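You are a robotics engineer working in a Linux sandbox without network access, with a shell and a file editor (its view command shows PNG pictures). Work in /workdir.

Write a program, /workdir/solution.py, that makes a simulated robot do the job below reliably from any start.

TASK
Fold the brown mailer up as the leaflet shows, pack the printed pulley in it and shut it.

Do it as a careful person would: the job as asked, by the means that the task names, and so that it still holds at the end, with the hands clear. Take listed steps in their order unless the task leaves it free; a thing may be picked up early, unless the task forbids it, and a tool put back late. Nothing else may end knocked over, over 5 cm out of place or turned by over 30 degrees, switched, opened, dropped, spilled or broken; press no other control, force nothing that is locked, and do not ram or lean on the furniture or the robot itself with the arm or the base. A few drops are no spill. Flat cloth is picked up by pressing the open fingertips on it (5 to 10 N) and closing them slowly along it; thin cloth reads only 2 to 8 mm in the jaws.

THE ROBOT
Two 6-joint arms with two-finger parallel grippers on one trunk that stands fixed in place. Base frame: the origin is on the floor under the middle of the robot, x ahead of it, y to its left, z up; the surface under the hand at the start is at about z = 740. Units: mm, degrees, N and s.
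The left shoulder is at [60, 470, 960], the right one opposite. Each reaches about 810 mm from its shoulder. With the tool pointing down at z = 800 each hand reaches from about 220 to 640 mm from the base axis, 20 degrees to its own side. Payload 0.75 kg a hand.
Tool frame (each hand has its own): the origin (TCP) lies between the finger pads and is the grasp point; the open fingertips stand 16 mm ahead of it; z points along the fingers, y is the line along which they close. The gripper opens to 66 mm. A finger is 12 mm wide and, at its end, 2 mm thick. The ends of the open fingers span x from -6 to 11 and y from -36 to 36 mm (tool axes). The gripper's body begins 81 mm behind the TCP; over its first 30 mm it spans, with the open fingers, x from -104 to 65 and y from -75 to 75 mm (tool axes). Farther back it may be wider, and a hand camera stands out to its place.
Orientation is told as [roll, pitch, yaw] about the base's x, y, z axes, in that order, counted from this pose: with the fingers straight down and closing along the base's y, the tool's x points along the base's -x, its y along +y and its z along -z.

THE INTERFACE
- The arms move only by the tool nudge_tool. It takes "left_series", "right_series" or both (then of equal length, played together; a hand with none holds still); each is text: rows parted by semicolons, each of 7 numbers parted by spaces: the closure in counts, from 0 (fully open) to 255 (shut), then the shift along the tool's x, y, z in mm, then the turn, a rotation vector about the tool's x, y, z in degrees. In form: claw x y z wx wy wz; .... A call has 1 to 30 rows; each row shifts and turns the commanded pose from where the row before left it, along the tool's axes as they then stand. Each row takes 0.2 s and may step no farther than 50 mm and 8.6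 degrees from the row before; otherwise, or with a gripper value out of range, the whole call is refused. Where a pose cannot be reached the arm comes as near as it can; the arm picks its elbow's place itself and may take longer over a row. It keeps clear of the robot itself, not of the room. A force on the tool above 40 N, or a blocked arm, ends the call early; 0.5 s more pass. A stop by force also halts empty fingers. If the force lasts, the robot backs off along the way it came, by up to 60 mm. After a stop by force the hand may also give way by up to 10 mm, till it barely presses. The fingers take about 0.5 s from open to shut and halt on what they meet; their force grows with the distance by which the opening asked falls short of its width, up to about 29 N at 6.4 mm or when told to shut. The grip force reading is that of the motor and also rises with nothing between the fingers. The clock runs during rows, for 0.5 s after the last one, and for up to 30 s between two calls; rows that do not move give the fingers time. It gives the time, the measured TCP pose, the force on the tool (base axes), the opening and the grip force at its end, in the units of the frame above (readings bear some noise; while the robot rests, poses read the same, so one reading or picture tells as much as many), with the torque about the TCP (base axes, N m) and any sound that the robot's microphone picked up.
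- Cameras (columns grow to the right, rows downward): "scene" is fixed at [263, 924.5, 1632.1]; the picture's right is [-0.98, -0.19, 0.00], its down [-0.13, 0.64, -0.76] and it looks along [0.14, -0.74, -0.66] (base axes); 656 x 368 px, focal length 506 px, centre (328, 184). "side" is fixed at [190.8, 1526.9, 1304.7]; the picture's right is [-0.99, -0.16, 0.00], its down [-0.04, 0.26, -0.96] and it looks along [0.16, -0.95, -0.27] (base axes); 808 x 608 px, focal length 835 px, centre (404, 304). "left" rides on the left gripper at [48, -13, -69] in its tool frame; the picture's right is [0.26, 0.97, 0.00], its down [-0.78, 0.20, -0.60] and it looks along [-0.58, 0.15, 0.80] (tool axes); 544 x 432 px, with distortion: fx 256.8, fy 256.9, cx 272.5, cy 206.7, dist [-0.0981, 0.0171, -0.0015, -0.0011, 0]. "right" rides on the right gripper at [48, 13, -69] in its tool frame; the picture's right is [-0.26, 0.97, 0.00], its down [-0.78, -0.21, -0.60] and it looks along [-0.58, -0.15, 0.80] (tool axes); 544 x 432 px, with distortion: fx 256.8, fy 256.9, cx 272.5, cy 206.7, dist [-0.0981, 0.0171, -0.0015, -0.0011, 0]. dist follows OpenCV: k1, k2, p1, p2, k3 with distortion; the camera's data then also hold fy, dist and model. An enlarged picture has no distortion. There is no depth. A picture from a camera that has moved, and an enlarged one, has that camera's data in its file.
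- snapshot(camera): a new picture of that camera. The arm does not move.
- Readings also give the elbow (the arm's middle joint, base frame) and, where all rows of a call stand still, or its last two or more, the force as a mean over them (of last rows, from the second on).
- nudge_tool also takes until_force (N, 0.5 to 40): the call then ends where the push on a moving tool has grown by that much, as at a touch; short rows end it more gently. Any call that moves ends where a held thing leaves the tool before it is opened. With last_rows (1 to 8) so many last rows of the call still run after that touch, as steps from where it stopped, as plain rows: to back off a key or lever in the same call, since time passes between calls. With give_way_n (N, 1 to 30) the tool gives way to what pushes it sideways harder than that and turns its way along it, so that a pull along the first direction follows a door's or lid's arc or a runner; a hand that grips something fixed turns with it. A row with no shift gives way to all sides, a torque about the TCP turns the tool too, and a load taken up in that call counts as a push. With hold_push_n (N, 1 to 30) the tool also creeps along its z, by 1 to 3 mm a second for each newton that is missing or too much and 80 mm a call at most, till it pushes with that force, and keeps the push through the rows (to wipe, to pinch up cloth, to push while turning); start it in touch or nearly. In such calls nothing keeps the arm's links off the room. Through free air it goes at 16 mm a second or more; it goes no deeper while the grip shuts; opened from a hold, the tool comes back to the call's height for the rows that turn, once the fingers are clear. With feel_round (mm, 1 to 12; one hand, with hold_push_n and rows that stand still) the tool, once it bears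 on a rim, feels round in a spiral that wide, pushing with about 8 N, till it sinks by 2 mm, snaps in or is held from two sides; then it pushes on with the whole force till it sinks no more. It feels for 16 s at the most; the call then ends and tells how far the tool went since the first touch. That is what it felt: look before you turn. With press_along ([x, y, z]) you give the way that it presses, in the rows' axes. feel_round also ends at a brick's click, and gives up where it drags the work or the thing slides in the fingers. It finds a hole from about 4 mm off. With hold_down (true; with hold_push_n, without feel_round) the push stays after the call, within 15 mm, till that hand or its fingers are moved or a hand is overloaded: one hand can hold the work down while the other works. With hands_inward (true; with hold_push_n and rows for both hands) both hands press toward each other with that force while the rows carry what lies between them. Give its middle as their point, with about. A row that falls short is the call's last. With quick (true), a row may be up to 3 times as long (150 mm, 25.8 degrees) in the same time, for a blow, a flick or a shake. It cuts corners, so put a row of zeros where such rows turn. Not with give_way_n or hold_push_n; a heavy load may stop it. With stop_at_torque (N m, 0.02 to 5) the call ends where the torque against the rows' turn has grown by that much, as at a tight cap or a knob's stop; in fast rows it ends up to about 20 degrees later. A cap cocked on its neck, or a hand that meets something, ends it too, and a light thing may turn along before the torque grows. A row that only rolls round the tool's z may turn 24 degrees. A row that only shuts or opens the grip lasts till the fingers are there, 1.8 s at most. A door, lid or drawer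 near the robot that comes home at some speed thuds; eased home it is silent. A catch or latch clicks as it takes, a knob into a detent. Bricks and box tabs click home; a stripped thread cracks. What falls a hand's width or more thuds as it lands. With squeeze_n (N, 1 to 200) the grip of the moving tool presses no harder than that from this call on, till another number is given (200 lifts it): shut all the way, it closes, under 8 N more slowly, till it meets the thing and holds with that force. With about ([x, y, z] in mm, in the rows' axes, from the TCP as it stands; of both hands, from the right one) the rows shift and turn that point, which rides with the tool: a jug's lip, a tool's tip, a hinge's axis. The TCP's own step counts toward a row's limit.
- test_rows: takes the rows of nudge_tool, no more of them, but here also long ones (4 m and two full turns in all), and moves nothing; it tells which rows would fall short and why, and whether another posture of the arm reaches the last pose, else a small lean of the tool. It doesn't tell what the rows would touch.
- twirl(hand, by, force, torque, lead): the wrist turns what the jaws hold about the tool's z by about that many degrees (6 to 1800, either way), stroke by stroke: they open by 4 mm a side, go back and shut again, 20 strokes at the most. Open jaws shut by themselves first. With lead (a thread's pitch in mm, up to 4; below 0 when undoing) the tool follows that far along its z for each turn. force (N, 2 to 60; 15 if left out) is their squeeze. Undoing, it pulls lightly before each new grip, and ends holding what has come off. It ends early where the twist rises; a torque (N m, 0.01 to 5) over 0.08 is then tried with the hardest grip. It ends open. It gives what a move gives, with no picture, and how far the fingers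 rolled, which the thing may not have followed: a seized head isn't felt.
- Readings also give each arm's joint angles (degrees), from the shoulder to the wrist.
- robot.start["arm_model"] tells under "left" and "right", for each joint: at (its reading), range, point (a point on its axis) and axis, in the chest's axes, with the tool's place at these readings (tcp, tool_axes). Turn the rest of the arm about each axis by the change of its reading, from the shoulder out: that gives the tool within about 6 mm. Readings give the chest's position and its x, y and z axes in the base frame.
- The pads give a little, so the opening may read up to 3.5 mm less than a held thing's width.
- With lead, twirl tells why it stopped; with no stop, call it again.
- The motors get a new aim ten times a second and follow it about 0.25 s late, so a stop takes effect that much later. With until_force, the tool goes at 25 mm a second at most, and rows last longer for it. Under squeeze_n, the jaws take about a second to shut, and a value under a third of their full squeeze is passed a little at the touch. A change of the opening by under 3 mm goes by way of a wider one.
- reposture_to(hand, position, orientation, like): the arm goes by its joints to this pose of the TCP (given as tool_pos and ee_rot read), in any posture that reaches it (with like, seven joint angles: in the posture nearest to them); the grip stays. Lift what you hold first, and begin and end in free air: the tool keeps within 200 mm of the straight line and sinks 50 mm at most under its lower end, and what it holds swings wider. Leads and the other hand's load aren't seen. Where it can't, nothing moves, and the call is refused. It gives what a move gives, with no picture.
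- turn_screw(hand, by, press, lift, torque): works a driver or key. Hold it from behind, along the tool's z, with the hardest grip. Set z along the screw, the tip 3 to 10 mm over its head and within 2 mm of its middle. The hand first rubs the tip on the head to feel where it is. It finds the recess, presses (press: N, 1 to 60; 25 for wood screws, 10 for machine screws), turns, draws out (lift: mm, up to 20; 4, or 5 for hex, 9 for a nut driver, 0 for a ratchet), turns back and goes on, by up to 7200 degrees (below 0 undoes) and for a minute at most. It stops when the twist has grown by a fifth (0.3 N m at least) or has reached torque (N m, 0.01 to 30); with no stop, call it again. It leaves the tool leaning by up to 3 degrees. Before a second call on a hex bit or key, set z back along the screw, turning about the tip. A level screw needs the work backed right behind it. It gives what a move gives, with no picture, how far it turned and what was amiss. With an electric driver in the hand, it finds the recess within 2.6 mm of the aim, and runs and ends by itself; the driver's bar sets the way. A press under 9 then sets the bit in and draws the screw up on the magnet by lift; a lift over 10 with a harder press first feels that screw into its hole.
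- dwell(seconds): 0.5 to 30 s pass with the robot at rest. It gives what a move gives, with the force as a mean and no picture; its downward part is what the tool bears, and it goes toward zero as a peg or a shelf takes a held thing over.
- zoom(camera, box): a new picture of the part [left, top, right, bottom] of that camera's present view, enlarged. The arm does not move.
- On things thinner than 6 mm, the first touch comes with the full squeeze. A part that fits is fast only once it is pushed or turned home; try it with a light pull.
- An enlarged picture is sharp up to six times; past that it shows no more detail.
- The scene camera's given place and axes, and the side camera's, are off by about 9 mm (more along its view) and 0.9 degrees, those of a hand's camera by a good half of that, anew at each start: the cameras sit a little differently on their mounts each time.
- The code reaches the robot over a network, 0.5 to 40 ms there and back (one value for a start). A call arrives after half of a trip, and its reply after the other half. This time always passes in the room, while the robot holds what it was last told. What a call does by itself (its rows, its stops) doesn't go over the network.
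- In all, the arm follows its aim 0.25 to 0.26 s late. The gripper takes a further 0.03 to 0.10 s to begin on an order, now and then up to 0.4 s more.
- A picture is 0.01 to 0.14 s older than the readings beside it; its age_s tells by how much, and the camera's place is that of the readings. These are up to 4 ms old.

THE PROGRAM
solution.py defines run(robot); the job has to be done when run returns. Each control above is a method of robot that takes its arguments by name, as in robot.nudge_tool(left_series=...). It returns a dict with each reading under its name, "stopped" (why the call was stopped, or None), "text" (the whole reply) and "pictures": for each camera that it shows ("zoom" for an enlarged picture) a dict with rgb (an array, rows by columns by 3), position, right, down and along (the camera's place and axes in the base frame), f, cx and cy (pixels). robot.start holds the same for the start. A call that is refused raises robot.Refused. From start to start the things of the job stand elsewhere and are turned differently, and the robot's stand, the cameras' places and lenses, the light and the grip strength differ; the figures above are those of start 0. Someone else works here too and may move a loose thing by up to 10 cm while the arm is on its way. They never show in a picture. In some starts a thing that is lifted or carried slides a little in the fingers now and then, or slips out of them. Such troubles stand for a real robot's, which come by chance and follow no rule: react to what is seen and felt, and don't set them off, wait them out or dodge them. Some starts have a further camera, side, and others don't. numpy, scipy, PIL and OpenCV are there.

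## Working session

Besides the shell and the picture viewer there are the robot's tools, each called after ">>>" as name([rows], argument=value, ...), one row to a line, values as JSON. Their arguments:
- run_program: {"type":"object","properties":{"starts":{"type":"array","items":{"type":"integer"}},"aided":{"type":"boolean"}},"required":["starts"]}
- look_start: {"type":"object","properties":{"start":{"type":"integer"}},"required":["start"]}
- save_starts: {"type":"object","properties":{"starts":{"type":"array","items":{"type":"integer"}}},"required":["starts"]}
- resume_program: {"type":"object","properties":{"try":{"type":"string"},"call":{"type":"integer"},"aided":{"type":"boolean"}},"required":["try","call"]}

Start 0 reads:
clock: 0.0
left_tool_pos: [417.5, 252.5, 997.0]
left_ee_rot: [0.5, 1.1, -0.2]
left_wrist_force: [-0.6, -0.4, -0.3]
left_torque: [-0.03, 0.01, 0.01]
left_opening: 66.0
left_finger_force: 0.1
left_joint angles: [31.2, 13.0, 0.0, 85.1, 0.1, 83.2, 30.9]
left_elbow: [168.0, 405.0, 1239.0]
right_tool_pos: [338.5, -99.2, 1020.5]
right_ee_rot: [-1.1, 0.8, 0.3]
right_wrist_force: [-0.2, -0.6, -0.6]
right_torque: [0.01, 0.01, 0.03]
right_opening: 66.0
right_finger_force: 0.1
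right_joint angles: [53.1, 22.2, 0.0, 66.8, 0.0, 92.3, 52.8]
right_elbow: [161.1, -335.0, 1215.0]
chest position: [-0.1, 0.0, 960.2]
chest axes: [[1.0, -0.0004, 0.0], [0.0004, 1.0, 0.0], [0.0, 0.0, 1.0]]
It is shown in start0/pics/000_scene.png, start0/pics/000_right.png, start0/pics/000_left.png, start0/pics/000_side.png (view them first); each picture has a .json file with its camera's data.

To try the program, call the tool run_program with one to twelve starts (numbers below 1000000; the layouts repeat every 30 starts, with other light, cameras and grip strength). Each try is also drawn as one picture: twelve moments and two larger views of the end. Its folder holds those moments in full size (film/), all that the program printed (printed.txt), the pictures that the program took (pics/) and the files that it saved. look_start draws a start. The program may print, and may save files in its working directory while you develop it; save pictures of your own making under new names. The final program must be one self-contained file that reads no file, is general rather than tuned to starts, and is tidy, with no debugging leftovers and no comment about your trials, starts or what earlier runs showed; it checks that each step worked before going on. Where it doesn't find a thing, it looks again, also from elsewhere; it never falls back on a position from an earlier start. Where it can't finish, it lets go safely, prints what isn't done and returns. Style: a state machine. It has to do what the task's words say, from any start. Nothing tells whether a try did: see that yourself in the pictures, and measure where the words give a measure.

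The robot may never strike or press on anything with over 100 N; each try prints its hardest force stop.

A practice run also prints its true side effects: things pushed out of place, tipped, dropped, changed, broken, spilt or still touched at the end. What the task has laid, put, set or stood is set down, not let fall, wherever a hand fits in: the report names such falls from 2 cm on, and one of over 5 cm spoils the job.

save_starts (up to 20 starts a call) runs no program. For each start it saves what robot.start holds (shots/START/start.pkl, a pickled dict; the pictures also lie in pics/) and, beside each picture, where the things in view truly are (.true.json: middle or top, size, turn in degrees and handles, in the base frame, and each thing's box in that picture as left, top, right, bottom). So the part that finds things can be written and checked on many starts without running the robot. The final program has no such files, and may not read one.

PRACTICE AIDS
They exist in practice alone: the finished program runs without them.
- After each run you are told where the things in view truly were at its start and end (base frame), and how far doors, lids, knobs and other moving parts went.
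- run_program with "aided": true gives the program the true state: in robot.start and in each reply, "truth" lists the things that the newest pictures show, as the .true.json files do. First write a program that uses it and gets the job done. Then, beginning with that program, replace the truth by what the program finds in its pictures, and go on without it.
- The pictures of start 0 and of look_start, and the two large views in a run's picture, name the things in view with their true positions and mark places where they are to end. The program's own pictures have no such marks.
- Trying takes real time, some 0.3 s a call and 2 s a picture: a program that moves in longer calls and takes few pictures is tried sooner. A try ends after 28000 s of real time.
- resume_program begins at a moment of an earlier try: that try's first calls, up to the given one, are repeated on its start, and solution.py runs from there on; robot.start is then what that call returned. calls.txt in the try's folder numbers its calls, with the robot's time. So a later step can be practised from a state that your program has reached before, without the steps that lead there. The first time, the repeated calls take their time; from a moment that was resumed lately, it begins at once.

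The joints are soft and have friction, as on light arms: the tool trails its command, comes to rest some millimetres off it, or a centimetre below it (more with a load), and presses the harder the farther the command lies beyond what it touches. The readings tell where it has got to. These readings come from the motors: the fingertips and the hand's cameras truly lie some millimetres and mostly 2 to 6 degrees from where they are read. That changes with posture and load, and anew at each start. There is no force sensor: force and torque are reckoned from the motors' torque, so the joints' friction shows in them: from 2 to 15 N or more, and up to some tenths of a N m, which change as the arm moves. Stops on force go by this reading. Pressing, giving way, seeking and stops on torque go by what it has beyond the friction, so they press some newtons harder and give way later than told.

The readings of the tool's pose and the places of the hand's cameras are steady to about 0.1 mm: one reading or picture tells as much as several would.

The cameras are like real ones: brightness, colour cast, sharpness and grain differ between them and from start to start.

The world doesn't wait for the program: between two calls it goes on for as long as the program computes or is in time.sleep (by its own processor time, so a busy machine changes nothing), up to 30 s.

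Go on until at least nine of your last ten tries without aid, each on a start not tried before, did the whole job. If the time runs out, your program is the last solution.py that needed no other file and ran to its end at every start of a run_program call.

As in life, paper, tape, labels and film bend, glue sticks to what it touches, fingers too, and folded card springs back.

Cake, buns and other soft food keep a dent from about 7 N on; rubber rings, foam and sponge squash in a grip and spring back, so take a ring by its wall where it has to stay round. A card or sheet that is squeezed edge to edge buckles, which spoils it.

```bash
cd /workdir; ls -laR . | head -50; cat start0/pics/*.json; nproc; free -g; python3 -V
```

```text
.:
total 16
drwxr-xr-x  4 agent agent 4096 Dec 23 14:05 .
drwxr-xr-x 22 root  root  4096 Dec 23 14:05 ..
drwxr-xr-x  2 agent agent 4096 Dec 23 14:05 pics
drwxr-xr-x  3 agent agent 4096 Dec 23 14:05 start0

./pics:
total 8
drwxr-xr-x 2 agent agent 4096 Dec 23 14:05 .
drwxr-xr-x 4 agent agent 4096 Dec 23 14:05 ..

./start0:
total 12
drwxr-xr-x 3 agent agent 4096 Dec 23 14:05 .
drwxr-xr-x 4 agent agent 4096 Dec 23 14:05 ..
drwxr-xr-x 2 agent agent 4096 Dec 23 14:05 pics

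./start0/pics:
total 1496
drwxr-xr-x 2 agent agent   4096 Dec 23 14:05 .
drwxr-xr-x 3 agent agent   4096 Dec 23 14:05 ..
-rw-r--r-- 1 agent agent    275 Jan  1  1970 000_left.json
-rw-r--r-- 1 agent agent 262640 Jan  1  1970 000_left.png
-rw-r--r-- 1 agent agent    278 Jan  1  1970 000_right.json
-rw-r--r-- 1 agent agent 301828 Jan  1  1970 000_right.png
-rw-r--r-- 1 agent agent    196 Jan  1  1970 000_scene.json
-rw-r--r-- 1 agent agent 325790 Jan  1  1970 000_scene.png
-rw-r--r-- 1 agent agent    197 Jan  1  1970 000_side.json
-rw-r--r-- 1 agent agent 607388 Jan  1  1970 000_side.png
{"position": [370.7, 239.7, 1067.1], "right": [-0.2513, 0.9678, 0.013], "down": [0.7872, 0.1965, 0.5844], "along": [0.5631, 0.1571, -0.8113], "f": 256.8, "cx": 272.5, "cy": 206.7, "fy": 256.9, "dist": [-0.0981, 0.0171, -0.0015, -0.0011, 0], "model": "radial", "age_s": 0.029}{"position": [290.8, -85.3, 1091.3], "right": [0.2515, 0.9676, -0.0217], "down": [0.7843, -0.1906, 0.5903], "along": [0.5672, -0.1656, -0.8068], "f": 256.8, "cx": 272.5, "cy": 206.7, "fy": 256.9, "dist": [-0.0981, 0.0171, -0.0015, -0.0011, 0], "model": "radial", "age_s": 0.039}{"position": [263.0, 924.5, 1632.1], "right": [-0.9816, -0.1908, 0.0], "down": [-0.1252, 0.6437, -0.755], "along": [0.1441, -0.7411, -0.6558], "f": 505.5, "cx": 328.0, "cy": 184.0, "age_s": 0.036}{"position": [190.8, 1526.9, 1304.7], "right": [-0.9864, -0.1646, 0.0], "down": [-0.044, 0.2639, -0.9635], "along": [0.1586, -0.9504, -0.2675], "f": 835.2, "cx": 404.0, "cy": 304.0, "age_s": 0.032}2
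               total        used        free      shared  buff/cache   available
Mem:               3           0           3           0           0           3
Swap:              0           0           0
Python 3.13.15
```

View /workdir/start0/pics/000_scene.png

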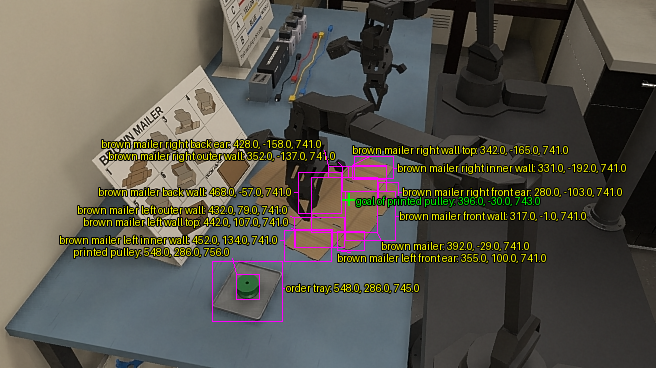

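View /workdir/start0/pics/000_right.png

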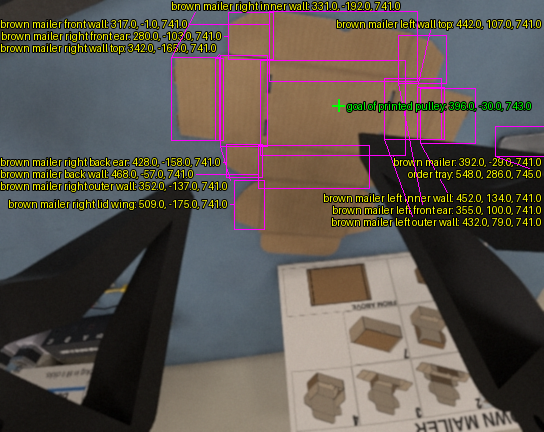

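View /workdir/start0/pics/000_left.png

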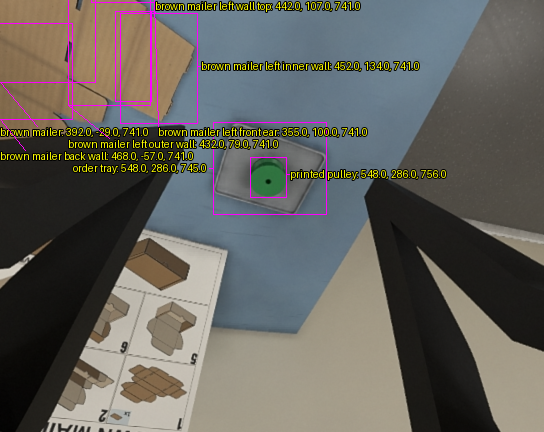

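View /workdir/start0/pics/000_side.png

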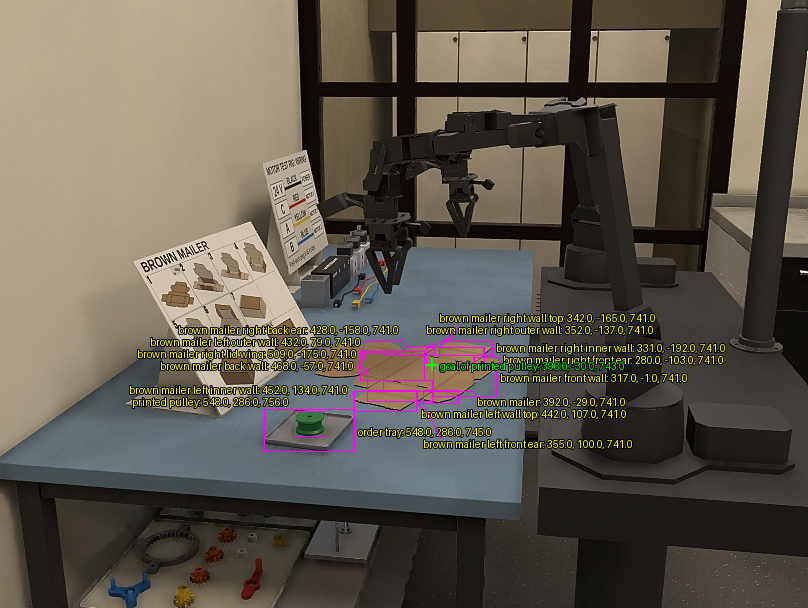

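>>> save_starts(starts=[0,1,2,3,4,5,6,7,8,9,10,11,12,13,14,15,16,17,18,19])

```text
shots/0: start.pkl, pics/000_scene.true.json, pics/000_right.true.json, pics/000_left.true.json, pics/000_side.true.json
shots/1: start.pkl, pics/000_scene.true.json, pics/000_right.true.json, pics/000_left.true.json, pics/000_side.true.json
shots/2: start.pkl, pics/000_scene.true.json, pics/000_right.true.json, pics/000_left.true.json, pics/000_side.true.json
shots/3: start.pkl, pics/000_scene.true.json, pics/000_right.true.json, pics/000_left.true.json, pics/000_side.true.json
shots/4: start.pkl, pics/000_scene.true.json, pics/000_right.true.json, pics/000_left.true.json, pics/000_side.true.json
shots/5: start.pkl, pics/000_scene.true.json, pics/000_right.true.json, pics/000_left.true.json, pics/000_side.true.json
shots/6: start.pkl, pics/000_scene.true.json, pics/000_right.true.json, pics/000_left.true.json, pics/000_side.true.json
shots/7: start.pkl, pics/000_scene.true.json, pics/000_right.true.json, pics/000_left.true.json, pics/000_side.true.json
shots/8: start.pkl, pics/000_scene.true.json, pics/000_right.true.json, pics/000_left.true.json, pics/000_side.true.json
shots/9: start.pkl, pics/000_scene.true.json, pics/000_right.true.json, pics/000_left.true.json, pics/000_side.true.json
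shots/10: start.pkl, pics/000_scene.true.json, pics/000_right.true.json, pics/000_left.true.json, pics/000_side.true.json
shots/11: start.pkl, pics/000_scene.true.json, pics/000_right.true.json, pics/000_left.true.json, pics/000_side.true.json
shots/12: start.pkl, pics/000_scene.true.json, pics/000_right.true.json, pics/000_left.true.json, pics/000_side.true.json
shots/13: start.pkl, pics/000_scene.true.json, pics/000_right.true.json, pics/000_left.true.json, pics/000_side.true.json
shots/14: start.pkl, pics/000_scene.true.json, pics/000_right.true.json, pics/000_left.true.json, pics/000_side.true.json
shots/15: start.pkl, pics/000_scene.true.json, pics/000_right.true.json, pics/000_left.true.json, pics/000_side.true.json
shots/16: start.pkl, pics/000_scene.true.json, pics/000_right.true.json, pics/000_left.true.json, pics/000_side.true.json
shots/17: start.pkl, pics/000_scene.true.json, pics/000_right.true.json, pics/000_left.true.json, pics/000_side.true.json
shots/18: start.pkl, pics/000_scene.true.json, pics/000_right.true.json, pics/000_left.true.json, pics/000_side.true.json
shots/19: start.pkl, pics/000_scene.true.json, pics/000_right.true.json, pics/000_left.true.json, pics/000_side.true.json
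```

```bash
cd /workdir; ls shots/0 shots/0/pics; cat shots/0/pics/000_scene.true.json; echo; python3 -c "
import pickle
d=pickle.load(open('shots/0/start.pkl','rb'))
for k,v in d.items():
    if k=='pictures':
        for c,p in v.items(): print(c,{a:(b if a!='rgb' else b.shape) for a,b in p.items()})
    else: print(k,repr(v))
"; pip list 2>/dev/null
```

```text
shots/0:
pics
start.pkl

shots/0/pics:
000_left.json
000_left.png
000_left.true.json
000_right.json
000_right.png
000_right.true.json
000_scene.json
000_scene.png
000_scene.true.json
000_side.json
000_side.png
000_side.true.json
{"time_s": 0.0, "things": [{"name": "brown mailer", "centre": [392.0, -29.0, 741.0], "size": [176.0, 108.0, 3.0], "yaw": -110.0, "tilt": 0, "foot_top_z": [740.0, 743.0], "box": [311, 177, 377, 232]}, {"name": "printed pulley", "centre": [548.0, 286.0, 756.0], "size": [48.0, 48.0, 24.0], "yaw": 83.0, "tilt": 0, "foot_top_z": [744.0, 768.0], "box": [236, 274, 259, 299]}, {"name": "brown mailer inside", "top": [396.0, -30.0, 743.0], "size": [132.0, 81.0], "yaw": -110.0}, {"name": "brown mailer left inner wall", "centre": [452.0, 134.0, 741.0], "handles": [[459.0, 152.0, 741.0]], "moves": "turns", "axis": [0.94, -0.35, 0.0], "pivot": [443.0, 110.0, 741.0], "now": 0.0, "shut_open": [90.0, 0.0], "box": [284, 230, 331, 261]}, {"name": "brown mailer right outer wall", "centre": [352.0, -137.0, 741.0], "moves": "turns", "axis": [-0.94, 0.35, 0.0], "pivot": [361.0, -112.0, 741.0], "now": -0.0, "shut_open": [90.0, 0.0], "box": [342, 166, 386, 191]}, {"name": "brown mailer right front ear", "centre": [280.0, -103.0, 741.0], "handles": [[277.0, -122.0, 741.0]], "moves": "turns", "axis": [-0.94, 0.35, 0.0], "pivot": [286.0, -80.0, 741.0], "now": -0.0, "shut_open": [90.0, 0.0], "box": [378, 182, 398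, 198]}, {"name": "order tray", "centre": [548.0, 286.0, 745.0], "size": [130.0, 110.0, 10.0], "yaw": 83.0, "tilt": 0, "foot_top_z": [740.0, 750.0], "box": [212, 261, 282, 321]}, {"name": "brown mailer right wall top", "centre": [342.0, -165.0, 741.0], "moves": "turns", "axis": [-0.94, 0.35, 0.0], "pivot": [343.0, -161.0, 741.0], "now": 0.0, "shut_open": [90.0, 0.0], "box": [352, 165, 386, 179]}, {"name": "brown mailer left wall top", "centre": [442.0, 107.0, 741.0], "moves": "turns", "axis": [0.94, -0.35, 0.0], "pivot": [441.0, 104.0, 741.0], "now": 0.0, "shut_open": [90.0, 0.0], "box": [295, 229, 332, 247]}, {"name": "brown mailer right inner wall", "centre": [331.0, -192.0, 741.0], "handles": [[325.0, -209.0, 741.0]], "moves": "turns", "axis": [-0.94, 0.35, 0.0], "pivot": [340.0, -168.0, 741.0], "now": 0.0, "shut_open": [90.0, 0.0], "box": [354, 156, 393, 178]}, {"name": "brown mailer front wall", "centre": [317.0, -1.0, 741.0], "moves": "turns", "axis": [0.35, 0.94, 0.0], "pivot": [341.0, -10.0, 741.0], "now": 0.0, "shut_open": [90.0, 0.0], "box": [345, 191, 395, 240]}, {"name": "brown mailer right back ear", "centre": [428.0, -158.0, 741.0], "handles": [[418.0, -174.0, 741.0]], "moves": "turns", "axis": [-0.94, 0.35, 0.0], "pivot": [439.0, -137.0, 741.0], "now": 0.0, "shut_open": [90.0, 0.0], "box": [328, 166, 348, 177]}, {"name": "brown mailer left front ear", "centre": [355.0, 100.0, 741.0], "handles": [[365.0, 116.0, 741.0]], "moves": "turns", "axis": [0.94, -0.35, 0.0], "pivot": [345.0, 79.0, 741.0], "now": -0.0, "shut_open": [90.0, 0.0], "box": [337, 231, 364, 250]}, {"name": "brown mailer left outer wall", "centre": [432.0, 79.0, 741.0], "moves": "turns", "axis": [0.94, -0.35, 0.0], "pivot": [423.0, 54.0, 741.0], "now": -0.0, "shut_open": [90.0, 0.0], "box": [294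, 217, 344, 247]}, {"name": "brown mailer back wall", "centre": [468.0, -57.0, 741.0], "moves": "turns", "axis": [-0.35, -0.94, 0.0], "pivot": [443.0, -48.0, 741.0], "now": -0.0, "shut_open": [90.0, 0.0], "box": [298, 172, 341, 213]}, {"name": "brown mailer right lid wing", "centre": [509.0, -175.0, 741.0], "handles": [[514.0, -195.0, 741.0]], "moves": "turns", "axis": [-0.94, 0.35, 0.0], "pivot": [513.0, -156.0, 741.0], "now": 0.0, "shut_open": [90.0, 0.0]}]}
stopped None
text 'clock: 0.0\nleft_tool_pos: [417.5, 252.5, 997.0]\nleft_ee_rot: [0.5, 1.1, -0.2]\nleft_wrist_force: [-0.6, -0.4, -0.3]\nleft_torque: [-0.03, 0.01, 0.01]\nleft_opening: 66.0\nleft_finger_force: 0.1\nleft_joint angles: [31.2, 13.0, 0.0, 85.1, 0.1, 83.2, 30.9]\nleft_elbow: [168.0, 405.0, 1239.0]\nright_tool_pos: [338.5, -99.2, 1020.5]\nright_ee_rot: [-1.1, 0.8, 0.3]\nright_wrist_force: [-0.2, -0.6, -0.6]\nright_torque: [0.01, 0.01, 0.03]\nright_opening: 66.0\nright_finger_force: 0.1\nright_joint angles: [53.1, 22.2, 0.0, 66.8, 0.0, 92.3, 52.8]\nright_elbow: [161.1, -335.0, 1215.0]\nchest position: [-0.1, 0.0, 960.2]\nchest axes: [[1.0, -0.0004, 0.0], [0.0004, 1.0, 0.0], [0.0, 0.0, 1.0]]'
clock 0.0
left_tool_pos [417.5, 252.5, 997.0]
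left_ee_rot [0.5, 1.1, -0.2]
left_wrist_force [-0.6, -0.4, -0.3]
left_torque [-0.03, 0.01, 0.01]
left_opening 66.0
left_finger_force 0.1
left_joint angles [31.2, 13.0, 0.0, 85.1, 0.1, 83.2, 30.9]
left_elbow [168.0, 405.0, 1239.0]
right_tool_pos [338.5, -99.2, 1020.5]
right_ee_rot [-1.1, 0.8, 0.3]
right_wrist_force [-0.2, -0.6, -0.6]
right_torque [0.01, 0.01, 0.03]
right_opening 66.0
right_finger_force 0.1
right_joint angles [53.1, 22.2, 0.0, 66.8, 0.0, 92.3, 52.8]
right_elbow [161.1, -335.0, 1215.0]
chest position [-0.1, 0.0, 960.2]
chest axes [[1.0, -0.0004, 0.0], [0.0004, 1.0, 0.0], [0.0, 0.0, 1.0]]
scene {'position': array([ 263. ,  924.5, 1632.1]), 'right': array([-0.9816, -0.1908,  0.    ]), 'down': array([-0.1252,  0.6437, -0.755 ]), 'along': array([ 0.1441, -0.7411, -0.6558]), 'f': 505.5, 'cx': 328.0, 'cy': 184.0, 'age_s': 0.036, 'rgb': (368, 656, 3)}
right {'position': array([ 290.8,  -85.3, 1091.3]), 'right': array([ 0.2515,  0.9676, -0.0217]), 'down': array([ 0.7843, -0.1906,  0.5903]), 'along': array([ 0.5672, -0.1656, -0.8068]), 'f': 256.8, 'cx': 272.5, 'cy': 206.7, 'fy': 256.9, 'dist': array([-0.0981,  0.0171, -0.0015, -0.0011,  0.    ]), 'model': 'radial', 'age_s': 0.039, 'rgb': (432, 544, 3)}
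left {'position': array([ 370.7,  239.7, 1067.1]), 'right': array([-0.2513,  0.9678,  0.013 ]), 'down': array([0.7872, 0.1965, 0.5844]), 'along': array([ 0.5631,  0.1571, -0.8113]), 'f': 256.8, 'cx': 272.5, 'cy': 206.7, 'fy': 256.9, 'dist': array([-0.0981,  0.0171, -0.0015, -0.0011,  0.    ]), 'model': 'radial', 'age_s': 0.029, 'rgb': (432, 544, 3)}
side {'position': array([ 190.8, 1526.9, 1304.7]), 'right': array([-0.9864, -0.1646,  0.    ]), 'down': array([-0.044 ,  0.2639, -0.9635]), 'along': array([ 0.1586, -0.9504, -0.2675]), 'f': 835.2, 'cx': 404.0, 'cy': 304.0, 'age_s': 0.032, 'rgb': (608, 808, 3)}
arm_model {'left': {'at': [31.23, 13.01, 0.0, 85.08, 0.14, 83.16, 30.94], 'range': [[-175.0, 175.0], [-104.0, 70.0], [0.0, 0.0], [2.0, 178.0], [-175.0, 175.0], [-105.0, 126.0], [-175.0, 175.0]], 'point': [[60.0, 470.0, -48.1], [60.0, 470.0, 0.0], [60.0, 470.0, 0.0], [167.4, 404.9, 278.9], [336.7, 302.3, 250.8], [421.3, 250.9, 236.7], [419.3, 251.9, 132.0]], 'axis': [[0.0, 0.0, -1.0], [0.5185, 0.8551, 0.0], [0.0, 0.0, 0.0], [0.5185, 0.8551, 0.0], [-0.8466, 0.5133, 0.1406], [0.5182, 0.8553, -0.0024], [0.0198, -0.0092, 0.9998]], 'slides': [False, False, False, False, False, False, False], 'tcp': [417.4, 252.8, 37.0], 'tool_axes': [[-0.9998, 0.0039, 0.0191], [0.004, 1.0, 0.0091], [-0.019, 0.0092, -0.9998]]}, 'right': {'at': [53.1, 22.22, 0.0, 66.82, 0.04, 92.32, 52.77], 'range': [[-175.0, 175.0], [-104.0, 70.0], [0.0, 0.0], [2.0, 178.0], [-175.0, 175.0], [-105.0, 126.0], [-175.0, 175.0]], 'point': [[60.0, -470.0, -48.0], [60.0, -470.0, 0.0], [60.0, -470.0, 0.0], [161.2, -335.2, 255.2], [281.3, -175.3, 258.5], [341.3, -95.3, 260.2], [339.7, -97.2, 155.5]], 'axis': [[0.0, 0.0, 1.0], [-0.7997, 0.6004, 0.0], [0.0, 0.0, 0.0], [-0.7997, 0.6004, 0.0], [0.6003, 0.7996, 0.0166], [-0.7997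, 0.6004, 0.0007], [-0.0149, -0.0187, -0.9997]], 'slides': [False, False, False, False, False, False, False], 'tcp': [338.4, -99.0, 60.5], 'tool_axes': [[-0.9999, -0.005, 0.0142], [-0.0052, 0.9998, -0.0186], [-0.0141, -0.0187, -0.9997]]}}
```

```bash
cd /workdir; cat > tools_list.py <<'E'
import json,glob,sys,pickle
for s in range(30):
    T={}
    fs=glob.glob(f'shots/{s}/pics/*.true.json')
    if not fs: continue
    for f in fs:
        for t in json.load(open(f))['things']: T[t['name']]=t
    m=T['brown mailer'];p=T.get('printed pulley');
    d=pickle.load(open(f'shots/{s}/start.pkl','rb'))
    print(s,m['centre'],m['size'],m['yaw'],'| P',p['centre'],p['size'],'|',[ (k,v.get('centre')) for k,v in T.items() if not k.startswith('brown mailer') and k!='printed pulley'], list(d['pictures']), d['chest position'])
E
python3 tools_list.py; python3 - <<'E'
import json,glob
T={}
for s in range(20):
  for f in glob.glob(f'/workdir/shots/{s}/pics/*.true.json'):
    for t in json.load(open(f))['things']: T.setdefault(t['name'],(s,t))
for k,v in T.items(): print(v)
E
python3 -c "import scipy,cv2,numpy,PIL;print(scipy.__version__,cv2.__version__,numpy.__version__)"; python3 -c "import mujoco"; python3 -c "import matplotlib"; which gcc g++
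```

```text
0 [392.0, -29.0, 741.0] [176.0, 108.0, 3.0] -110.0 | P [548.0, 286.0, 756.0] [48.0, 48.0, 24.0] | [('order tray', [548.0, 286.0, 745.0])] ['scene', 'right', 'left', 'side'] [-0.1, 0.0, 960.2]
1 [393.0, 18.0, 741.0] [176.0, 108.0, 3.0] -96.0 | P [562.0, 301.0, 756.0] [48.0, 48.0, 24.0] | [] ['scene', 'right', 'left', 'side'] [0.0, 0.2, 959.9]
2 [368.0, 38.0, 741.0] [176.0, 108.0, 3.0] -101.0 | P [513.0, 294.0, 756.0] [48.0, 48.0, 24.0] | [('order tray', [513.0, 294.0, 745.0])] ['scene', 'right', 'left', 'side'] [0.1, -0.0, 959.9]
3 [394.0, -90.0, 741.0] [176.0, 108.0, 3.0] -95.0 | P [688.0, 227.0, 756.0] [48.0, 48.0, 24.0] | [] ['scene', 'right', 'left', 'side'] [-0.1, 0.1, 960.1]
4 [387.0, 31.0, 741.0] [176.0, 108.0, 3.0] -68.0 | P [435.0, 298.0, 756.0] [48.0, 48.0, 24.0] | [('order tray', [435.0, 298.0, 745.0])] ['scene', 'right', 'left', 'side'] [-0.1, 0.1, 959.9]
5 [295.0, 33.0, 741.0] [176.0, 108.0, 3.0] -87.0 | P [517.0, 298.0, 756.0] [48.0, 48.0, 24.0] | [('order tray', [517.0, 298.0, 745.0])] ['scene', 'right', 'left', 'side'] [-0.0, 0.0, 959.9]
6 [353.0, 70.0, 741.0] [176.0, 108.0, 3.0] -122.0 | P [520.0, 292.0, 756.0] [48.0, 48.0, 24.0] | [] ['scene', 'right', 'left', 'side'] [-0.0, -0.0, 959.8]
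7 [300.0, -136.0, 741.0] [176.0, 108.0, 3.0] -117.0 | P [533.0, 20.0, 756.0] [48.0, 48.0, 24.0] | [('mailer leaflet', [561.0, -530.0, 873.0])] ['scene', 'right', 'left', 'side'] [0.1, -0.0, 960.1]
8 [370.0, -92.0, 741.0] [176.0, 108.0, 3.0] -140.0 | P [593.0, 118.0, 756.0] [48.0, 48.0, 24.0] | [] ['scene', 'right', 'left', 'side'] [0.1, 0.0, 959.8]
9 [330.0, -1.0, 741.0] [176.0, 108.0, 3.0] -90.0 | P [509.0, 341.0, 756.0] [48.0, 48.0, 24.0] | [('order tray', [509.0, 341.0, 745.0])] ['scene', 'right', 'left', 'side'] [0.1, 0.0, 959.9]
10 [298.0, 44.0, 741.0] [176.0, 108.0, 3.0] -87.0 | P [494.0, 281.0, 756.0] [48.0, 48.0, 24.0] | [('order tray', [494.0, 281.0, 745.0])] ['scene', 'right', 'left', 'side'] [-0.1, -0.1, 960.0]
11 [282.0, 23.0, 741.0] [176.0, 108.0, 3.0] -114.0 | P [491.0, 320.0, 756.0] [48.0, 48.0, 24.0] | [('order tray', [491.0, 320.0, 745.0])] ['scene', 'right', 'left', 'side'] [0.1, -0.0, 960.1]
12 [352.0, 64.0, 741.0] [176.0, 108.0, 3.0] -81.0 | P [443.0, 292.0, 756.0] [48.0, 48.0, 24.0] | [('order tray', [443.0, 292.0, 745.0])] ['scene', 'right', 'left', 'side'] [0.1, -0.1, 960.1]
13 [365.0, -38.0, 741.0] [176.0, 108.0, 3.0] -92.0 | P [452.0, 310.0, 756.0] [48.0, 48.0, 24.0] | [] ['scene', 'right', 'left', 'side'] [-0.1, -0.0, 960.1]
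14 [257.0, -7.0, 741.0] [176.0, 108.0, 3.0] -92.0 | P [449.0, 318.0, 756.0] [48.0, 48.0, 24.0] | [('order tray', [449.0, 318.0, 745.0])] ['scene', 'right', 'left', 'side'] [0.1, -0.2, 960.1]
15 [260.0, 38.0, 741.0] [176.0, 108.0, 3.0] -75.0 | P [498.0, 308.0, 756.0] [48.0, 48.0, 24.0] | [('order tray', [498.0, 308.0, 745.0])] ['scene', 'right', 'left', 'side'] [0.2, -0.0, 960.1]
16 [355.0, 66.0, 741.0] [176.0, 108.0, 3.0] -82.0 | P [345.0, 341.0, 756.0] [48.0, 48.0, 24.0] | [('order tray', [345.0, 341.0, 745.0])] ['scene', 'right', 'left', 'side'] [-0.1, -0.1, 959.8]
17 [356.0, -59.0, 741.0] [176.0, 108.0, 3.0] -103.0 | P [495.0, 294.0, 756.0] [48.0, 48.0, 24.0] | [('order tray', [495.0, 294.0, 745.0])] ['scene', 'right', 'left', 'side'] [-0.2, -0.0, 960.1]
18 [300.0, -10.0, 741.0] [176.0, 108.0, 3.0] -106.0 | P [296.0, 298.0, 756.0] [48.0, 48.0, 24.0] | [('order tray', [296.0, 298.0, 745.0])] ['scene', 'right', 'left', 'side'] [-0.1, -0.2, 960.1]
19 [362.0, -54.0, 741.0] [176.0, 108.0, 3.0] -87.0 | P [619.0, 280.0, 756.0] [48.0, 48.0, 24.0] | [] ['scene', 'right', 'left', 'side'] [0.0, 0.2, 960.0]
(0, {'name': 'brown mailer', 'centre': [392.0, -29.0, 741.0], 'size': [176.0, 108.0, 3.0], 'yaw': -110.0, 'tilt': 0, 'foot_top_z': [740.0, 743.0], 'box': [383, 355, 473, 391]})
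(0, {'name': 'printed pulley', 'centre': [548.0, 286.0, 756.0], 'size': [48.0, 48.0, 24.0], 'yaw': 83.0, 'tilt': 0, 'foot_top_z': [744.0, 768.0], 'box': [295, 411, 325, 436]})
(0, {'name': 'brown mailer inside', 'top': [396.0, -30.0, 743.0], 'size': [132.0, 81.0], 'yaw': -110.0})
(0, {'name': 'brown mailer left inner wall', 'centre': [452.0, 134.0, 741.0], 'handles': [[459.0, 152.0, 741.0]], 'moves': 'turns', 'axis': [0.94, -0.35, 0.0], 'pivot': [443.0, 110.0, 741.0], 'now': 0.0, 'shut_open': [90.0, 0.0], 'box': [354, 391, 416, 411]})
(0, {'name': 'brown mailer right outer wall', 'centre': [352.0, -137.0, 741.0], 'moves': 'turns', 'axis': [-0.94, 0.35, 0.0], 'pivot': [361.0, -112.0, 741.0], 'now': -0.0, 'shut_open': [90.0, 0.0], 'box': [426, 347, 484, 364]})
(0, {'name': 'brown mailer right front ear', 'centre': [280.0, -103.0, 741.0], 'handles': [[277.0, -122.0, 741.0]], 'moves': 'turns', 'axis': [-0.94, 0.35, 0.0], 'pivot': [286.0, -80.0, 741.0], 'now': -0.0, 'shut_open': [90.0, 0.0], 'box': [474, 357, 499, 368]})
(0, {'name': 'order tray', 'centre': [548.0, 286.0, 745.0], 'size': [130.0, 110.0, 10.0], 'yaw': 83.0, 'tilt': 0, 'foot_top_z': [740.0, 750.0], 'box': [264, 409, 354, 451]})
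(0, {'name': 'brown mailer right wall top', 'centre': [342.0, -165.0, 741.0], 'moves': 'turns', 'axis': [-0.94, 0.35, 0.0], 'pivot': [343.0, -161.0, 741.0], 'now': 0.0, 'shut_open': [90.0, 0.0], 'box': [439, 347, 483, 355]})
(0, {'name': 'brown mailer left wall top', 'centre': [442.0, 107.0, 741.0], 'moves': 'turns', 'axis': [0.94, -0.35, 0.0], 'pivot': [441.0, 104.0, 741.0], 'now': 0.0, 'shut_open': [90.0, 0.0], 'box': [367, 390, 417, 401]})
(0, {'name': 'brown mailer right inner wall', 'centre': [331.0, -192.0, 741.0], 'handles': [[325.0, -209.0, 741.0]], 'moves': 'turns', 'axis': [-0.94, 0.35, 0.0], 'pivot': [340.0, -168.0, 741.0], 'now': 0.0, 'shut_open': [90.0, 0.0], 'box': [441, 341, 492, 355]})
(0, {'name': 'brown mailer front wall', 'centre': [317.0, -1.0, 741.0], 'moves': 'turns', 'axis': [0.35, 0.94, 0.0], 'pivot': [341.0, -10.0, 741.0], 'now': 0.0, 'shut_open': [90.0, 0.0], 'box': [433, 364, 496, 396]})
(0, {'name': 'brown mailer right back ear', 'centre': [428.0, -158.0, 741.0], 'handles': [[418.0, -174.0, 741.0]], 'moves': 'turns', 'axis': [-0.94, 0.35, 0.0], 'pivot': [439.0, -137.0, 741.0], 'now': 0.0, 'shut_open': [90.0, 0.0], 'box': [405, 346, 434, 355]})
(0, {'name': 'brown mailer left front ear', 'centre': [355.0, 100.0, 741.0], 'handles': [[365.0, 116.0, 741.0]], 'moves': 'turns', 'axis': [0.94, -0.35, 0.0], 'pivot': [345.0, 79.0, 741.0], 'now': -0.0, 'shut_open': [90.0, 0.0], 'box': [423, 390, 458, 403]})
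(0, {'name': 'brown mailer left outer wall', 'centre': [432.0, 79.0, 741.0], 'moves': 'turns', 'axis': [0.94, -0.35, 0.0], 'pivot': [423.0, 54.0, 741.0], 'now': -0.0, 'shut_open': [90.0, 0.0], 'box': [367, 380, 432, 401]})
(0, {'name': 'brown mailer back wall', 'centre': [468.0, -57.0, 741.0], 'moves': 'turns', 'axis': [-0.35, -0.94, 0.0], 'pivot': [443.0, -48.0, 741.0], 'now': -0.0, 'shut_open': [90.0, 0.0], 'box': [360, 351, 424, 380]})
(0, {'name': 'brown mailer right lid wing', 'centre': [509.0, -175.0, 741.0], 'handles': [[514.0, -195.0, 741.0]], 'moves': 'turns', 'axis': [-0.94, 0.35, 0.0], 'pivot': [513.0, -156.0, 741.0], 'now': 0.0, 'shut_open': [90.0, 0.0], 'box': [363, 341, 401, 352]})
(1, {'name': 'brown mailer lid', 'centre': [552.0, 2.0, 741.0], 'moves': 'turns', 'axis': [-0.1, -1.0, 0.0], 'pivot': [499.0, 7.0, 741.0], 'now': -0.0, 'shut_open': [90.0, 0.0], 'box': [298, 343, 400, 389]})
(2, {'name': 'brown mailer left back ear', 'centre': [466.0, 130.0, 741.0], 'handles': [[466.0, 148.0, 741.0]], 'moves': 'turns', 'axis': [0.98, -0.19, 0.0], 'pivot': [463.0, 106.0, 741.0], 'now': 0.0, 'shut_open': [90.0, 0.0], 'box': [271, 416, 327, 451]})
(4, {'name': 'brown mailer left lid wing', 'centre': [501.0, 180.0, 741.0], 'handles': [[505.0, 199.0, 741.0]], 'moves': 'turns', 'axis': [0.93, 0.37, 0.0], 'pivot': [505.0, 161.0, 741.0], 'now': 0.0, 'shut_open': [90.0, 0.0], 'box': [359, 351, 405, 372]})
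(7, {'name': 'brown mailer tuck flap', 'centre': [510.0, -241.0, 741.0], 'handles': [[523.0, -248.0, 741.0]], 'moves': 'turns', 'axis': [-0.45, -0.89, 0.0], 'pivot': [489.0, -231.0, 741.0], 'now': -0.0, 'shut_open': [90.0, 0.0], 'box': [312, 314, 385, 341]})
(7, {'name': 'mailer leaflet', 'centre': [561.0, -530.0, 873.0], 'size': [420.0, 193.0, 265.0], 'yaw': -123.0, 'tilt': 0, 'foot_top_z': [740.0, 1005.0], 'box': [244, 138, 464, 313]})
1.16.1 4.12.0 2.3.5Traceback (most recent call last):
  File "<string>", line 1, in <module>
    import matplotlib
ModuleNotFoundError: No module named 'matplotlib'
which: no gcc in (/usr/local/sbin:/usr/local/bin:/usr/sbin:/usr/bin:/sbin:/bin)
which: no g++ in (/usr/local/sbin:/usr/local/bin:/usr/sbin:/usr/bin:/sbin:/bin)
```

```bash
cd /workdir; python3 - <<'E'
from PIL import Image
W=Image.new('RGB',(656*3,368*4))
for i in range(12):
    W.paste(Image.open(f'shots/{i}/pics/000_scene.png'),(656*(i%3),368*(i//3)))
W.save('pics/m_scene.png')
E
```

```text
(no output)
```

View /workdir/pics/m_scene.png

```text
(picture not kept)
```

```bash
cd /workdir; python3 -c "import mujoco; print(mujoco.__version__)"; cat > solution.py <<'E'
def run(robot):
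    robot.zoom(camera="scene", box=[420, 50, 656, 200])
    robot.zoom(camera="scene", box=[420, 150, 656, 330])
    robot.zoom(camera="scene", box=[250, 195, 480, 368])
    robot.zoom(camera="scene", box=[480, 80, 590, 170])
    robot.zoom(camera="scene", box=[535, 135, 645, 240])
    robot.zoom(camera="scene", box=[450, 110, 560, 200])
    r=robot.zoom(camera="scene", box=[470, 170, 580, 300])
    print(r['text']); print({k:v for k,v in r['pictures']['zoom'].items() if k!='rgb'}, r['pictures']['zoom']['rgb'].shape)
    r=robot.nudge_tool(left_series="255 0 0 0 0 0 0")
    print(r['text']); print(r.keys(), r['pictures'].keys())
    r=robot.test_rows(left_series="255 0 0 100 0 0 0; 255 0 0 0 0 80 0")
    print(r)
    print([a for a in dir(robot) if not a.startswith('_')])
E
```

```text
3.10.0
```

>>> run_program(starts=[1], aided=true)

```text
start 1: the program ran to its end; ended at 2 s after 9 calls; force stops 0; side effects: none; picture: runs/002_start1/film.png
truly, at the start (base frame, mm): brown mailer middle [393.0, 18.0, 741.0], turned -96.0 degrees; printed pulley middle [562.0, 301.0, 756.0], turned 72.0 degrees; brown mailer inside top [397.0, 17.0, 743.0], turned -96.0 degrees; brown mailer right front ear middle [304.0, -83.0, 741.0], turned to -0.0 degrees (shut 90.0, open 0.0); brown mailer right outer wall middle [382.0, -97.0, 741.0], turned to -0.0 degrees (shut 90.0, open 0.0); brown mailer right wall top middle [379.0, -127.0, 741.0], turned to 0.0 degrees (shut 90.0, open 0.0); brown mailer right inner wall middle [376.0, -156.0, 741.0], turned to 0.0 degrees (shut 90.0, open 0.0); brown mailer front wall middle [313.0, 25.0, 741.0], turned to 0.0 degrees (shut 90.0, open 0.0); brown mailer right back ear middle [461.0, -98.0, 741.0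], turned to 0.0 degrees (shut 90.0, open 0.0); brown mailer back wall middle [473.0, 10.0, 741.0], turned to -0.0 degrees (shut 90.0, open 0.0); brown mailer left inner wall middle [410.0, 191.0, 741.0], turned to 0.0 degrees (shut 90.0, open 0.0); brown mailer left wall top middle [407.0, 162.0, 741.0], turned to 0.0 degrees (shut 90.0, open 0.0); brown mailer left front ear middle [325.0, 133.0, 741.0], turned to -0.0 degrees (shut 90.0, open 0.0); brown mailer left outer wall middle [404.0, 132.0, 741.0], turned to -0.0 degrees (shut 90.0, open 0.0); brown mailer right lid wing middle [543.0, -94.0, 741.0], turned to 0.0 degrees (shut 90.0, open 0.0); brown mailer lid middle [552.0, 2.0, 741.0], turned to -0.0 degrees (shut 90.0, open 0.0)
truly, at the end (base frame, mm): brown mailer middle [393.0, 18.0, 741.0], turned -96.0 degrees; printed pulley middle [562.0, 301.0, 756.0], turned 72.0 degrees; brown mailer inside top [397.0, 17.0, 743.0], turned -96.0 degrees; brown mailer right front ear middle [304.0, -83.0, 741.0], turned to -0.0 degrees (shut 90.0, open 0.0); brown mailer right outer wall middle [382.0, -97.0, 741.0], turned to -0.0 degrees (shut 90.0, open 0.0); brown mailer right wall top middle [379.0, -127.0, 741.0], turned to 0.0 degrees (shut 90.0, open 0.0); brown mailer right inner wall middle [376.0, -156.0, 741.0], turned to 0.0 degrees (shut 90.0, open 0.0); brown mailer front wall middle [313.0, 25.0, 741.0], turned to 0.0 degrees (shut 90.0, open 0.0); brown mailer right back ear middle [461.0, -98.0, 741.0], turned to 0.0 degrees (shut 90.0, open 0.0); brown mailer back wall middle [473.0, 10.0, 741.0], turned to -0.0 degrees (shut 90.0, open 0.0); brown mailer left inner wall middle [410.0, 191.0, 741.0], turned to 0.0 degrees (shut 90.0,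 open 0.0); brown mailer left wall top middle [407.0, 162.0, 741.0], turned to 0.0 degrees (shut 90.0, open 0.0); brown mailer left front ear middle [325.0, 133.0, 741.0], turned to -0.0 degrees (shut 90.0, open 0.0); brown mailer left outer wall middle [404.0, 132.0, 741.0], turned to -0.0 degrees (shut 90.0, open 0.0); brown mailer right lid wing middle [543.0, -94.0, 741.0], turned to 0.0 degrees (shut 90.0, open 0.0); brown mailer lid middle [552.0, 2.0, 741.0], turned to -0.0 degrees (shut 90.0, open 0.0)
truly, parts that move: brown mailer right front ear turns from 90 (shut) to 0 (open) degrees: -0 at the start, -0 to -0 on the way, -0 at the end; brown mailer right outer wall turns from 90 (shut) to 0 (open) degrees: -0 at the start, -0 to -0 on the way, -0 at the end; brown mailer right wall top turns from 90 (shut) to 0 (open) degrees: 0 at the start, 0 to 0 on the way, 0 at the end; brown mailer right inner wall turns from 90 (shut) to 0 (open) degrees: 0 at the start, 0 to 0 on the way, 0 at the end; brown mailer front wall turns from 90 (shut) to 0 (open) degrees: 0 at the start, 0 to 0 on the way, 0 at the end; brown mailer right back ear turns from 90 (shut) to 0 (open) degrees: 0 at the start, 0 to 0 on the way, 0 at the end; brown mailer back wall turns from 90 (shut) to 0 (open) degrees: -0 at the start, -0 to -0 on the way, -0 at the end; brown mailer left inner wall turns from 90 (shut) to 0 (open) degrees: 0 at the start, 0 to 0 on the way, 0 at the end
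': -0.0, 'shut_open': [90.0, 0.0]}, {'name': 'brown mailer right outer wall', 'centre': [382.0, -97.0, 741.0], 'moves': 'turns', 'axis': [-1.0, 0.1, 0.0], 'pivot': [384.0, -70.0, 741.0], 'now': -0.0, 'shut_open': [90.0, 0.0]}, {'name': 'brown mailer right wall top', 'centre': [379.0, -127.0, 741.0], 'moves': 'turns', 'axis': [-1.0, 0.1, 0.0], 'pivot': [379.0, -123.0, 741.0], 'now': 0.0, 'shut_open': [90.0, 0.0]}, {'name': 'brown mailer right inner wall', 'centre': [376.0, -156.0, 741.0], 'handles': [[374.0, -174.0, 741.0]], 'moves': 'turns', 'axis': [-1.0, 0.1, 0.0], 'pivot': [378.0, -130.0, 741.0], 'now': 0.0, 'shut_open': [90.0, 0.0]}, {'name': 'brown mailer front wall', 'centre': [313.0, 25.0, 741.0], 'moves': 'turns', 'axis': [0.1, 1.0, 0.0], 'pivot': [339.0, 23.0, 741.0], 'now': 0.0, 'shut_open': [90.0, 0.0]}, {'name': 'brown mailer right back ear', 'centre': [461.0, -98.0, 741.0], 'handles': [[455.0, -116.0, 741.0]], 'moves': 'turns', 'axis': [-1.0, 0.1, 0.0], 'pivot': [465.0, -75.0, 741.0], 'now': 0.0, 'shut_open': [90.0, 0.0]}, {'name': 'brown mailer back wall', 'centre': [473.0, 10.0, 741.0], 'moves': 'turns', 'axis': [-0.1, -1.0, 0.0], 'pivot': [447.0, 12.0, 741.0], 'now': -0.0, 'shut_open': [90.0, 0.0]}, {'name': 'brown mailer left inner wall', 'centre': [410.0, 191.0, 741.0], 'handles': [[411.0, 209.0, 741.0]], 'moves': 'turns', 'axis': [1.0, -0.1, 0.0], 'pivot': [407.0, 165.0, 741.0], 'now': 0.0, 'shut_open': [90.0, 0.0]}, {'name': 'brown mailer left wall top', 'centre': [407.0, 162.0, 741.0], 'moves': 'turns', 'axis': [1.0, -0.1, 0.0], 'pivot': [406.0, 158.0, 741.0], 'now': 0.0, 'shut_open': [90.0, 0.0]}, {'name': 'brown mailer left front ear', 'centre': [325.0, 133.0, 741.0], 'handles': [[330.0, 151.0, 741.0]], 'moves': 'turns', 'axis': [1.0, -0.1, 0.0], 'pivot':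 [320.0, 110.0, 741.0], 'now': -0.0, 'shut_open': [90.0, 0.0]}, {'name': 'brown mailer left outer wall', 'centre': [404.0, 132.0, 741.0], 'moves': 'turns', 'axis': [1.0, -0.1, 0.0], 'pivot': [401.0, 105.0, 741.0], 'now': -0.0, 'shut_open': [90.0, 0.0]}, {'name': 'brown mailer right lid wing', 'centre': [543.0, -94.0, 741.0], 'handles': [[553.0, -112.0, 741.0]], 'moves': 'turns', 'axis': [-1.0, 0.1, 0.0], 'pivot': [542.0, -74.0, 741.0], 'now': 0.0, 'shut_open': [90.0, 0.0]}, {'name': 'brown mailer lid', 'centre': [552.0, 2.0, 741.0], 'moves': 'turns', 'axis': [-0.1, -1.0, 0.0], 'pivot': [499.0, 7.0, 741.0], 'now': -0.0, 'shut_open': [90.0, 0.0]}], 'pictures': {}}
['Refused', 'start']
```

```bash
cd /workdir; ls runs/*; ls runs/002_start1/pics runs/002_start1/film; cat runs/002_start1/calls.txt; cut -c1-1500 runs/002_start1/printed.txt
```

```text
calls.txt
film
film.png
pics
printed.txt
solution.py
runs/002_start1/film:
00_0s.png
01_0s.png
02_0s.png
03_0s.png
04_0s.png
05_0s.png
06_2s.png
07_2s.png
08_2s.png
09_2s.png
10_2s.png
11_2s.png

runs/002_start1/pics:
000_left.json
000_left.png
000_right.json
000_right.png
000_scene.json
000_scene.png
000_side.json
000_side.png
001_zoom.json
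001_zoom.png
002_zoom.json
002_zoom.png
003_zoom.json
003_zoom.png
004_zoom.json
004_zoom.png
005_zoom.json
005_zoom.png
006_zoom.json
006_zoom.png
007_zoom.json
007_zoom.png
1 0.1 s zoom
2 0.1 s zoom
3 0.1 s zoom
4 0.1 s zoom
5 0.1 s zoom
6 0.1 s zoom
7 0.2 s zoom
8 1.5 s nudge_tool
9 1.5 s test_rows
2.83 times; it has an f, cx and cy of its own
{'position': array([ 324.4, -517.3, 1401.1]), 'right': array([ 0.9825, -0.1863,  0.    ]), 'down': array([-0.1174, -0.6189, -0.7767]), 'along': array([ 0.1447,  0.7631, -0.6299]), 'f': 1346.6, 'cx': -229.7, 'cy': 39.6, 'age_s': 0.105} (368, 656, 3)
clock: 1.5
left_tool_pos: [344.5, 238.2, 1069.3]
left_ee_rot: [0.8, 0.9, -0.2]
left_wrist_force: [-1.2, 1.0, -0.6]
left_mean force: [-1.08, 0.71, -0.76]
left_torque: [-0.03, -0.04, 0.01]
left_opening: 0.0
left_finger_force: 15.5
left_joint angles: [39.2, 2.3, 0.0, 85.5, 0.0, 93.5, 39.0]
left_elbow: [114.9, 425.0, 1257.0]
right_tool_pos: [337.4, -101.0, 1030.4]
right_ee_rot: [-0.9, 0.9, 0.3]
right_wrist_force: [0.7, 1.8, 0.7]
right_mean force: [1.12, 1.43, 0.66]
right_torque: [-0.06, 0.02, -0.02]
right_opening: 66.1
right_finger_force: 0.0
right_joint angles: [53.0, 21.8, 0.0, 65.7, 0.2, 93.9, 52.7]
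right_elbow: [160.0, -336.9, 1217.0]
left joints allow a turn about the tool's z of: [210.0, -130.0]
chest position: [0.0, 0.2, 959.9]
chest axes: [[1.0, 0.0, 0.0], [0.0, 1.0, 0.0], [0.0, 0.0, 1.0]]
dict_keys(['stopped', 'text', 'clock', 'left_tool_pos', 'left_ee_rot', 'left_wrist_force', 'left_mean force', 'left_torque', 'left_opening', 'left_finger_force', 'left_joint angles', 'left_elbow', 'right_tool_pos', 'right_ee_rot', 'right_wrist_force', 'right_mean force', 'right_torque', 'right_opening', 'right_finger_force', 'right_joint angles', 'right_elbow', "left joints allow a turn about the tool's z of", 'chest position', 'chest axes', 'truth', 'pictures']) dict_keys([])
{'stopped': None, 'text': 'left hand would fall short: row 2 (row 2: joint 5 at its end (1 is at the shoulder); short by 1.0 mm and 20.0 degrees; no clear posture reaches the last pose from here; it does with the tool turned by [-2.0, -11.0, 10.0] degrees about the base axes)', 'left hand would fall short': 'row 2 (row 2: joint 5 at its end (1 is at the shoulder); short by 1.0 mm and 20.0 degrees; no clear posture reaches the last pose from here; it does with the tool turned by [-2.0, -11.0, 10.0] degrees about the base axes)', 'truth': [{'name': 'brown mailer', 'centre': [393.0, 18.0, 741.0], 'size': [176.0, 108.0, 3.0], 'yaw': -96.0, 'tilt': 0, 'foot_top_z': [740.0, 743.0]}, {'name': 'printed pulley', 'centre': [562.0, 301.0, 756.0], 'size': [48.0, 48.0, 24.0], 'yaw': 72.0, 'tilt': 0, 'foot_top_z': [744.0, 768.0]}, {'name': 'brown mailer inside', 'top': [397.0, 17.0, 743.0], 'size': [132.0, 81.0], 'yaw': -96.0}, {'name': 'brown mailer right front ear', 'centre': [304.0, -83.0, 741.0], 'handles': [[306.0, -101.0, 741.0]], 'moves': 'turns', 'axis': [-1.0, 0.1, 0.0], 'pivot': [304.0, -59.0, 741.0], 'now':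 -0.0, 'shut_open': [90.0, 0.0]}, {'name': 'brown mailer right outer wall', 'centre': [382.0, -97.0, 741.0], 'moves': 'turns', 'axis': [-1.0, 0.1, 0.0], 'pivot': [384.0, -70.0, 741.0], 'now': -0.0, 'shut_open': [90.0, 0.0]}, {'name': 'brown mailer right wall top', 'centre': [379.0, -127.0, 741.0], 'moves': 'turns', 'axis': [-1.0, 0.1, 0.0], 'pivot': [379.0, -123.0, 741.0], 'no
['Refused', 'start']
```

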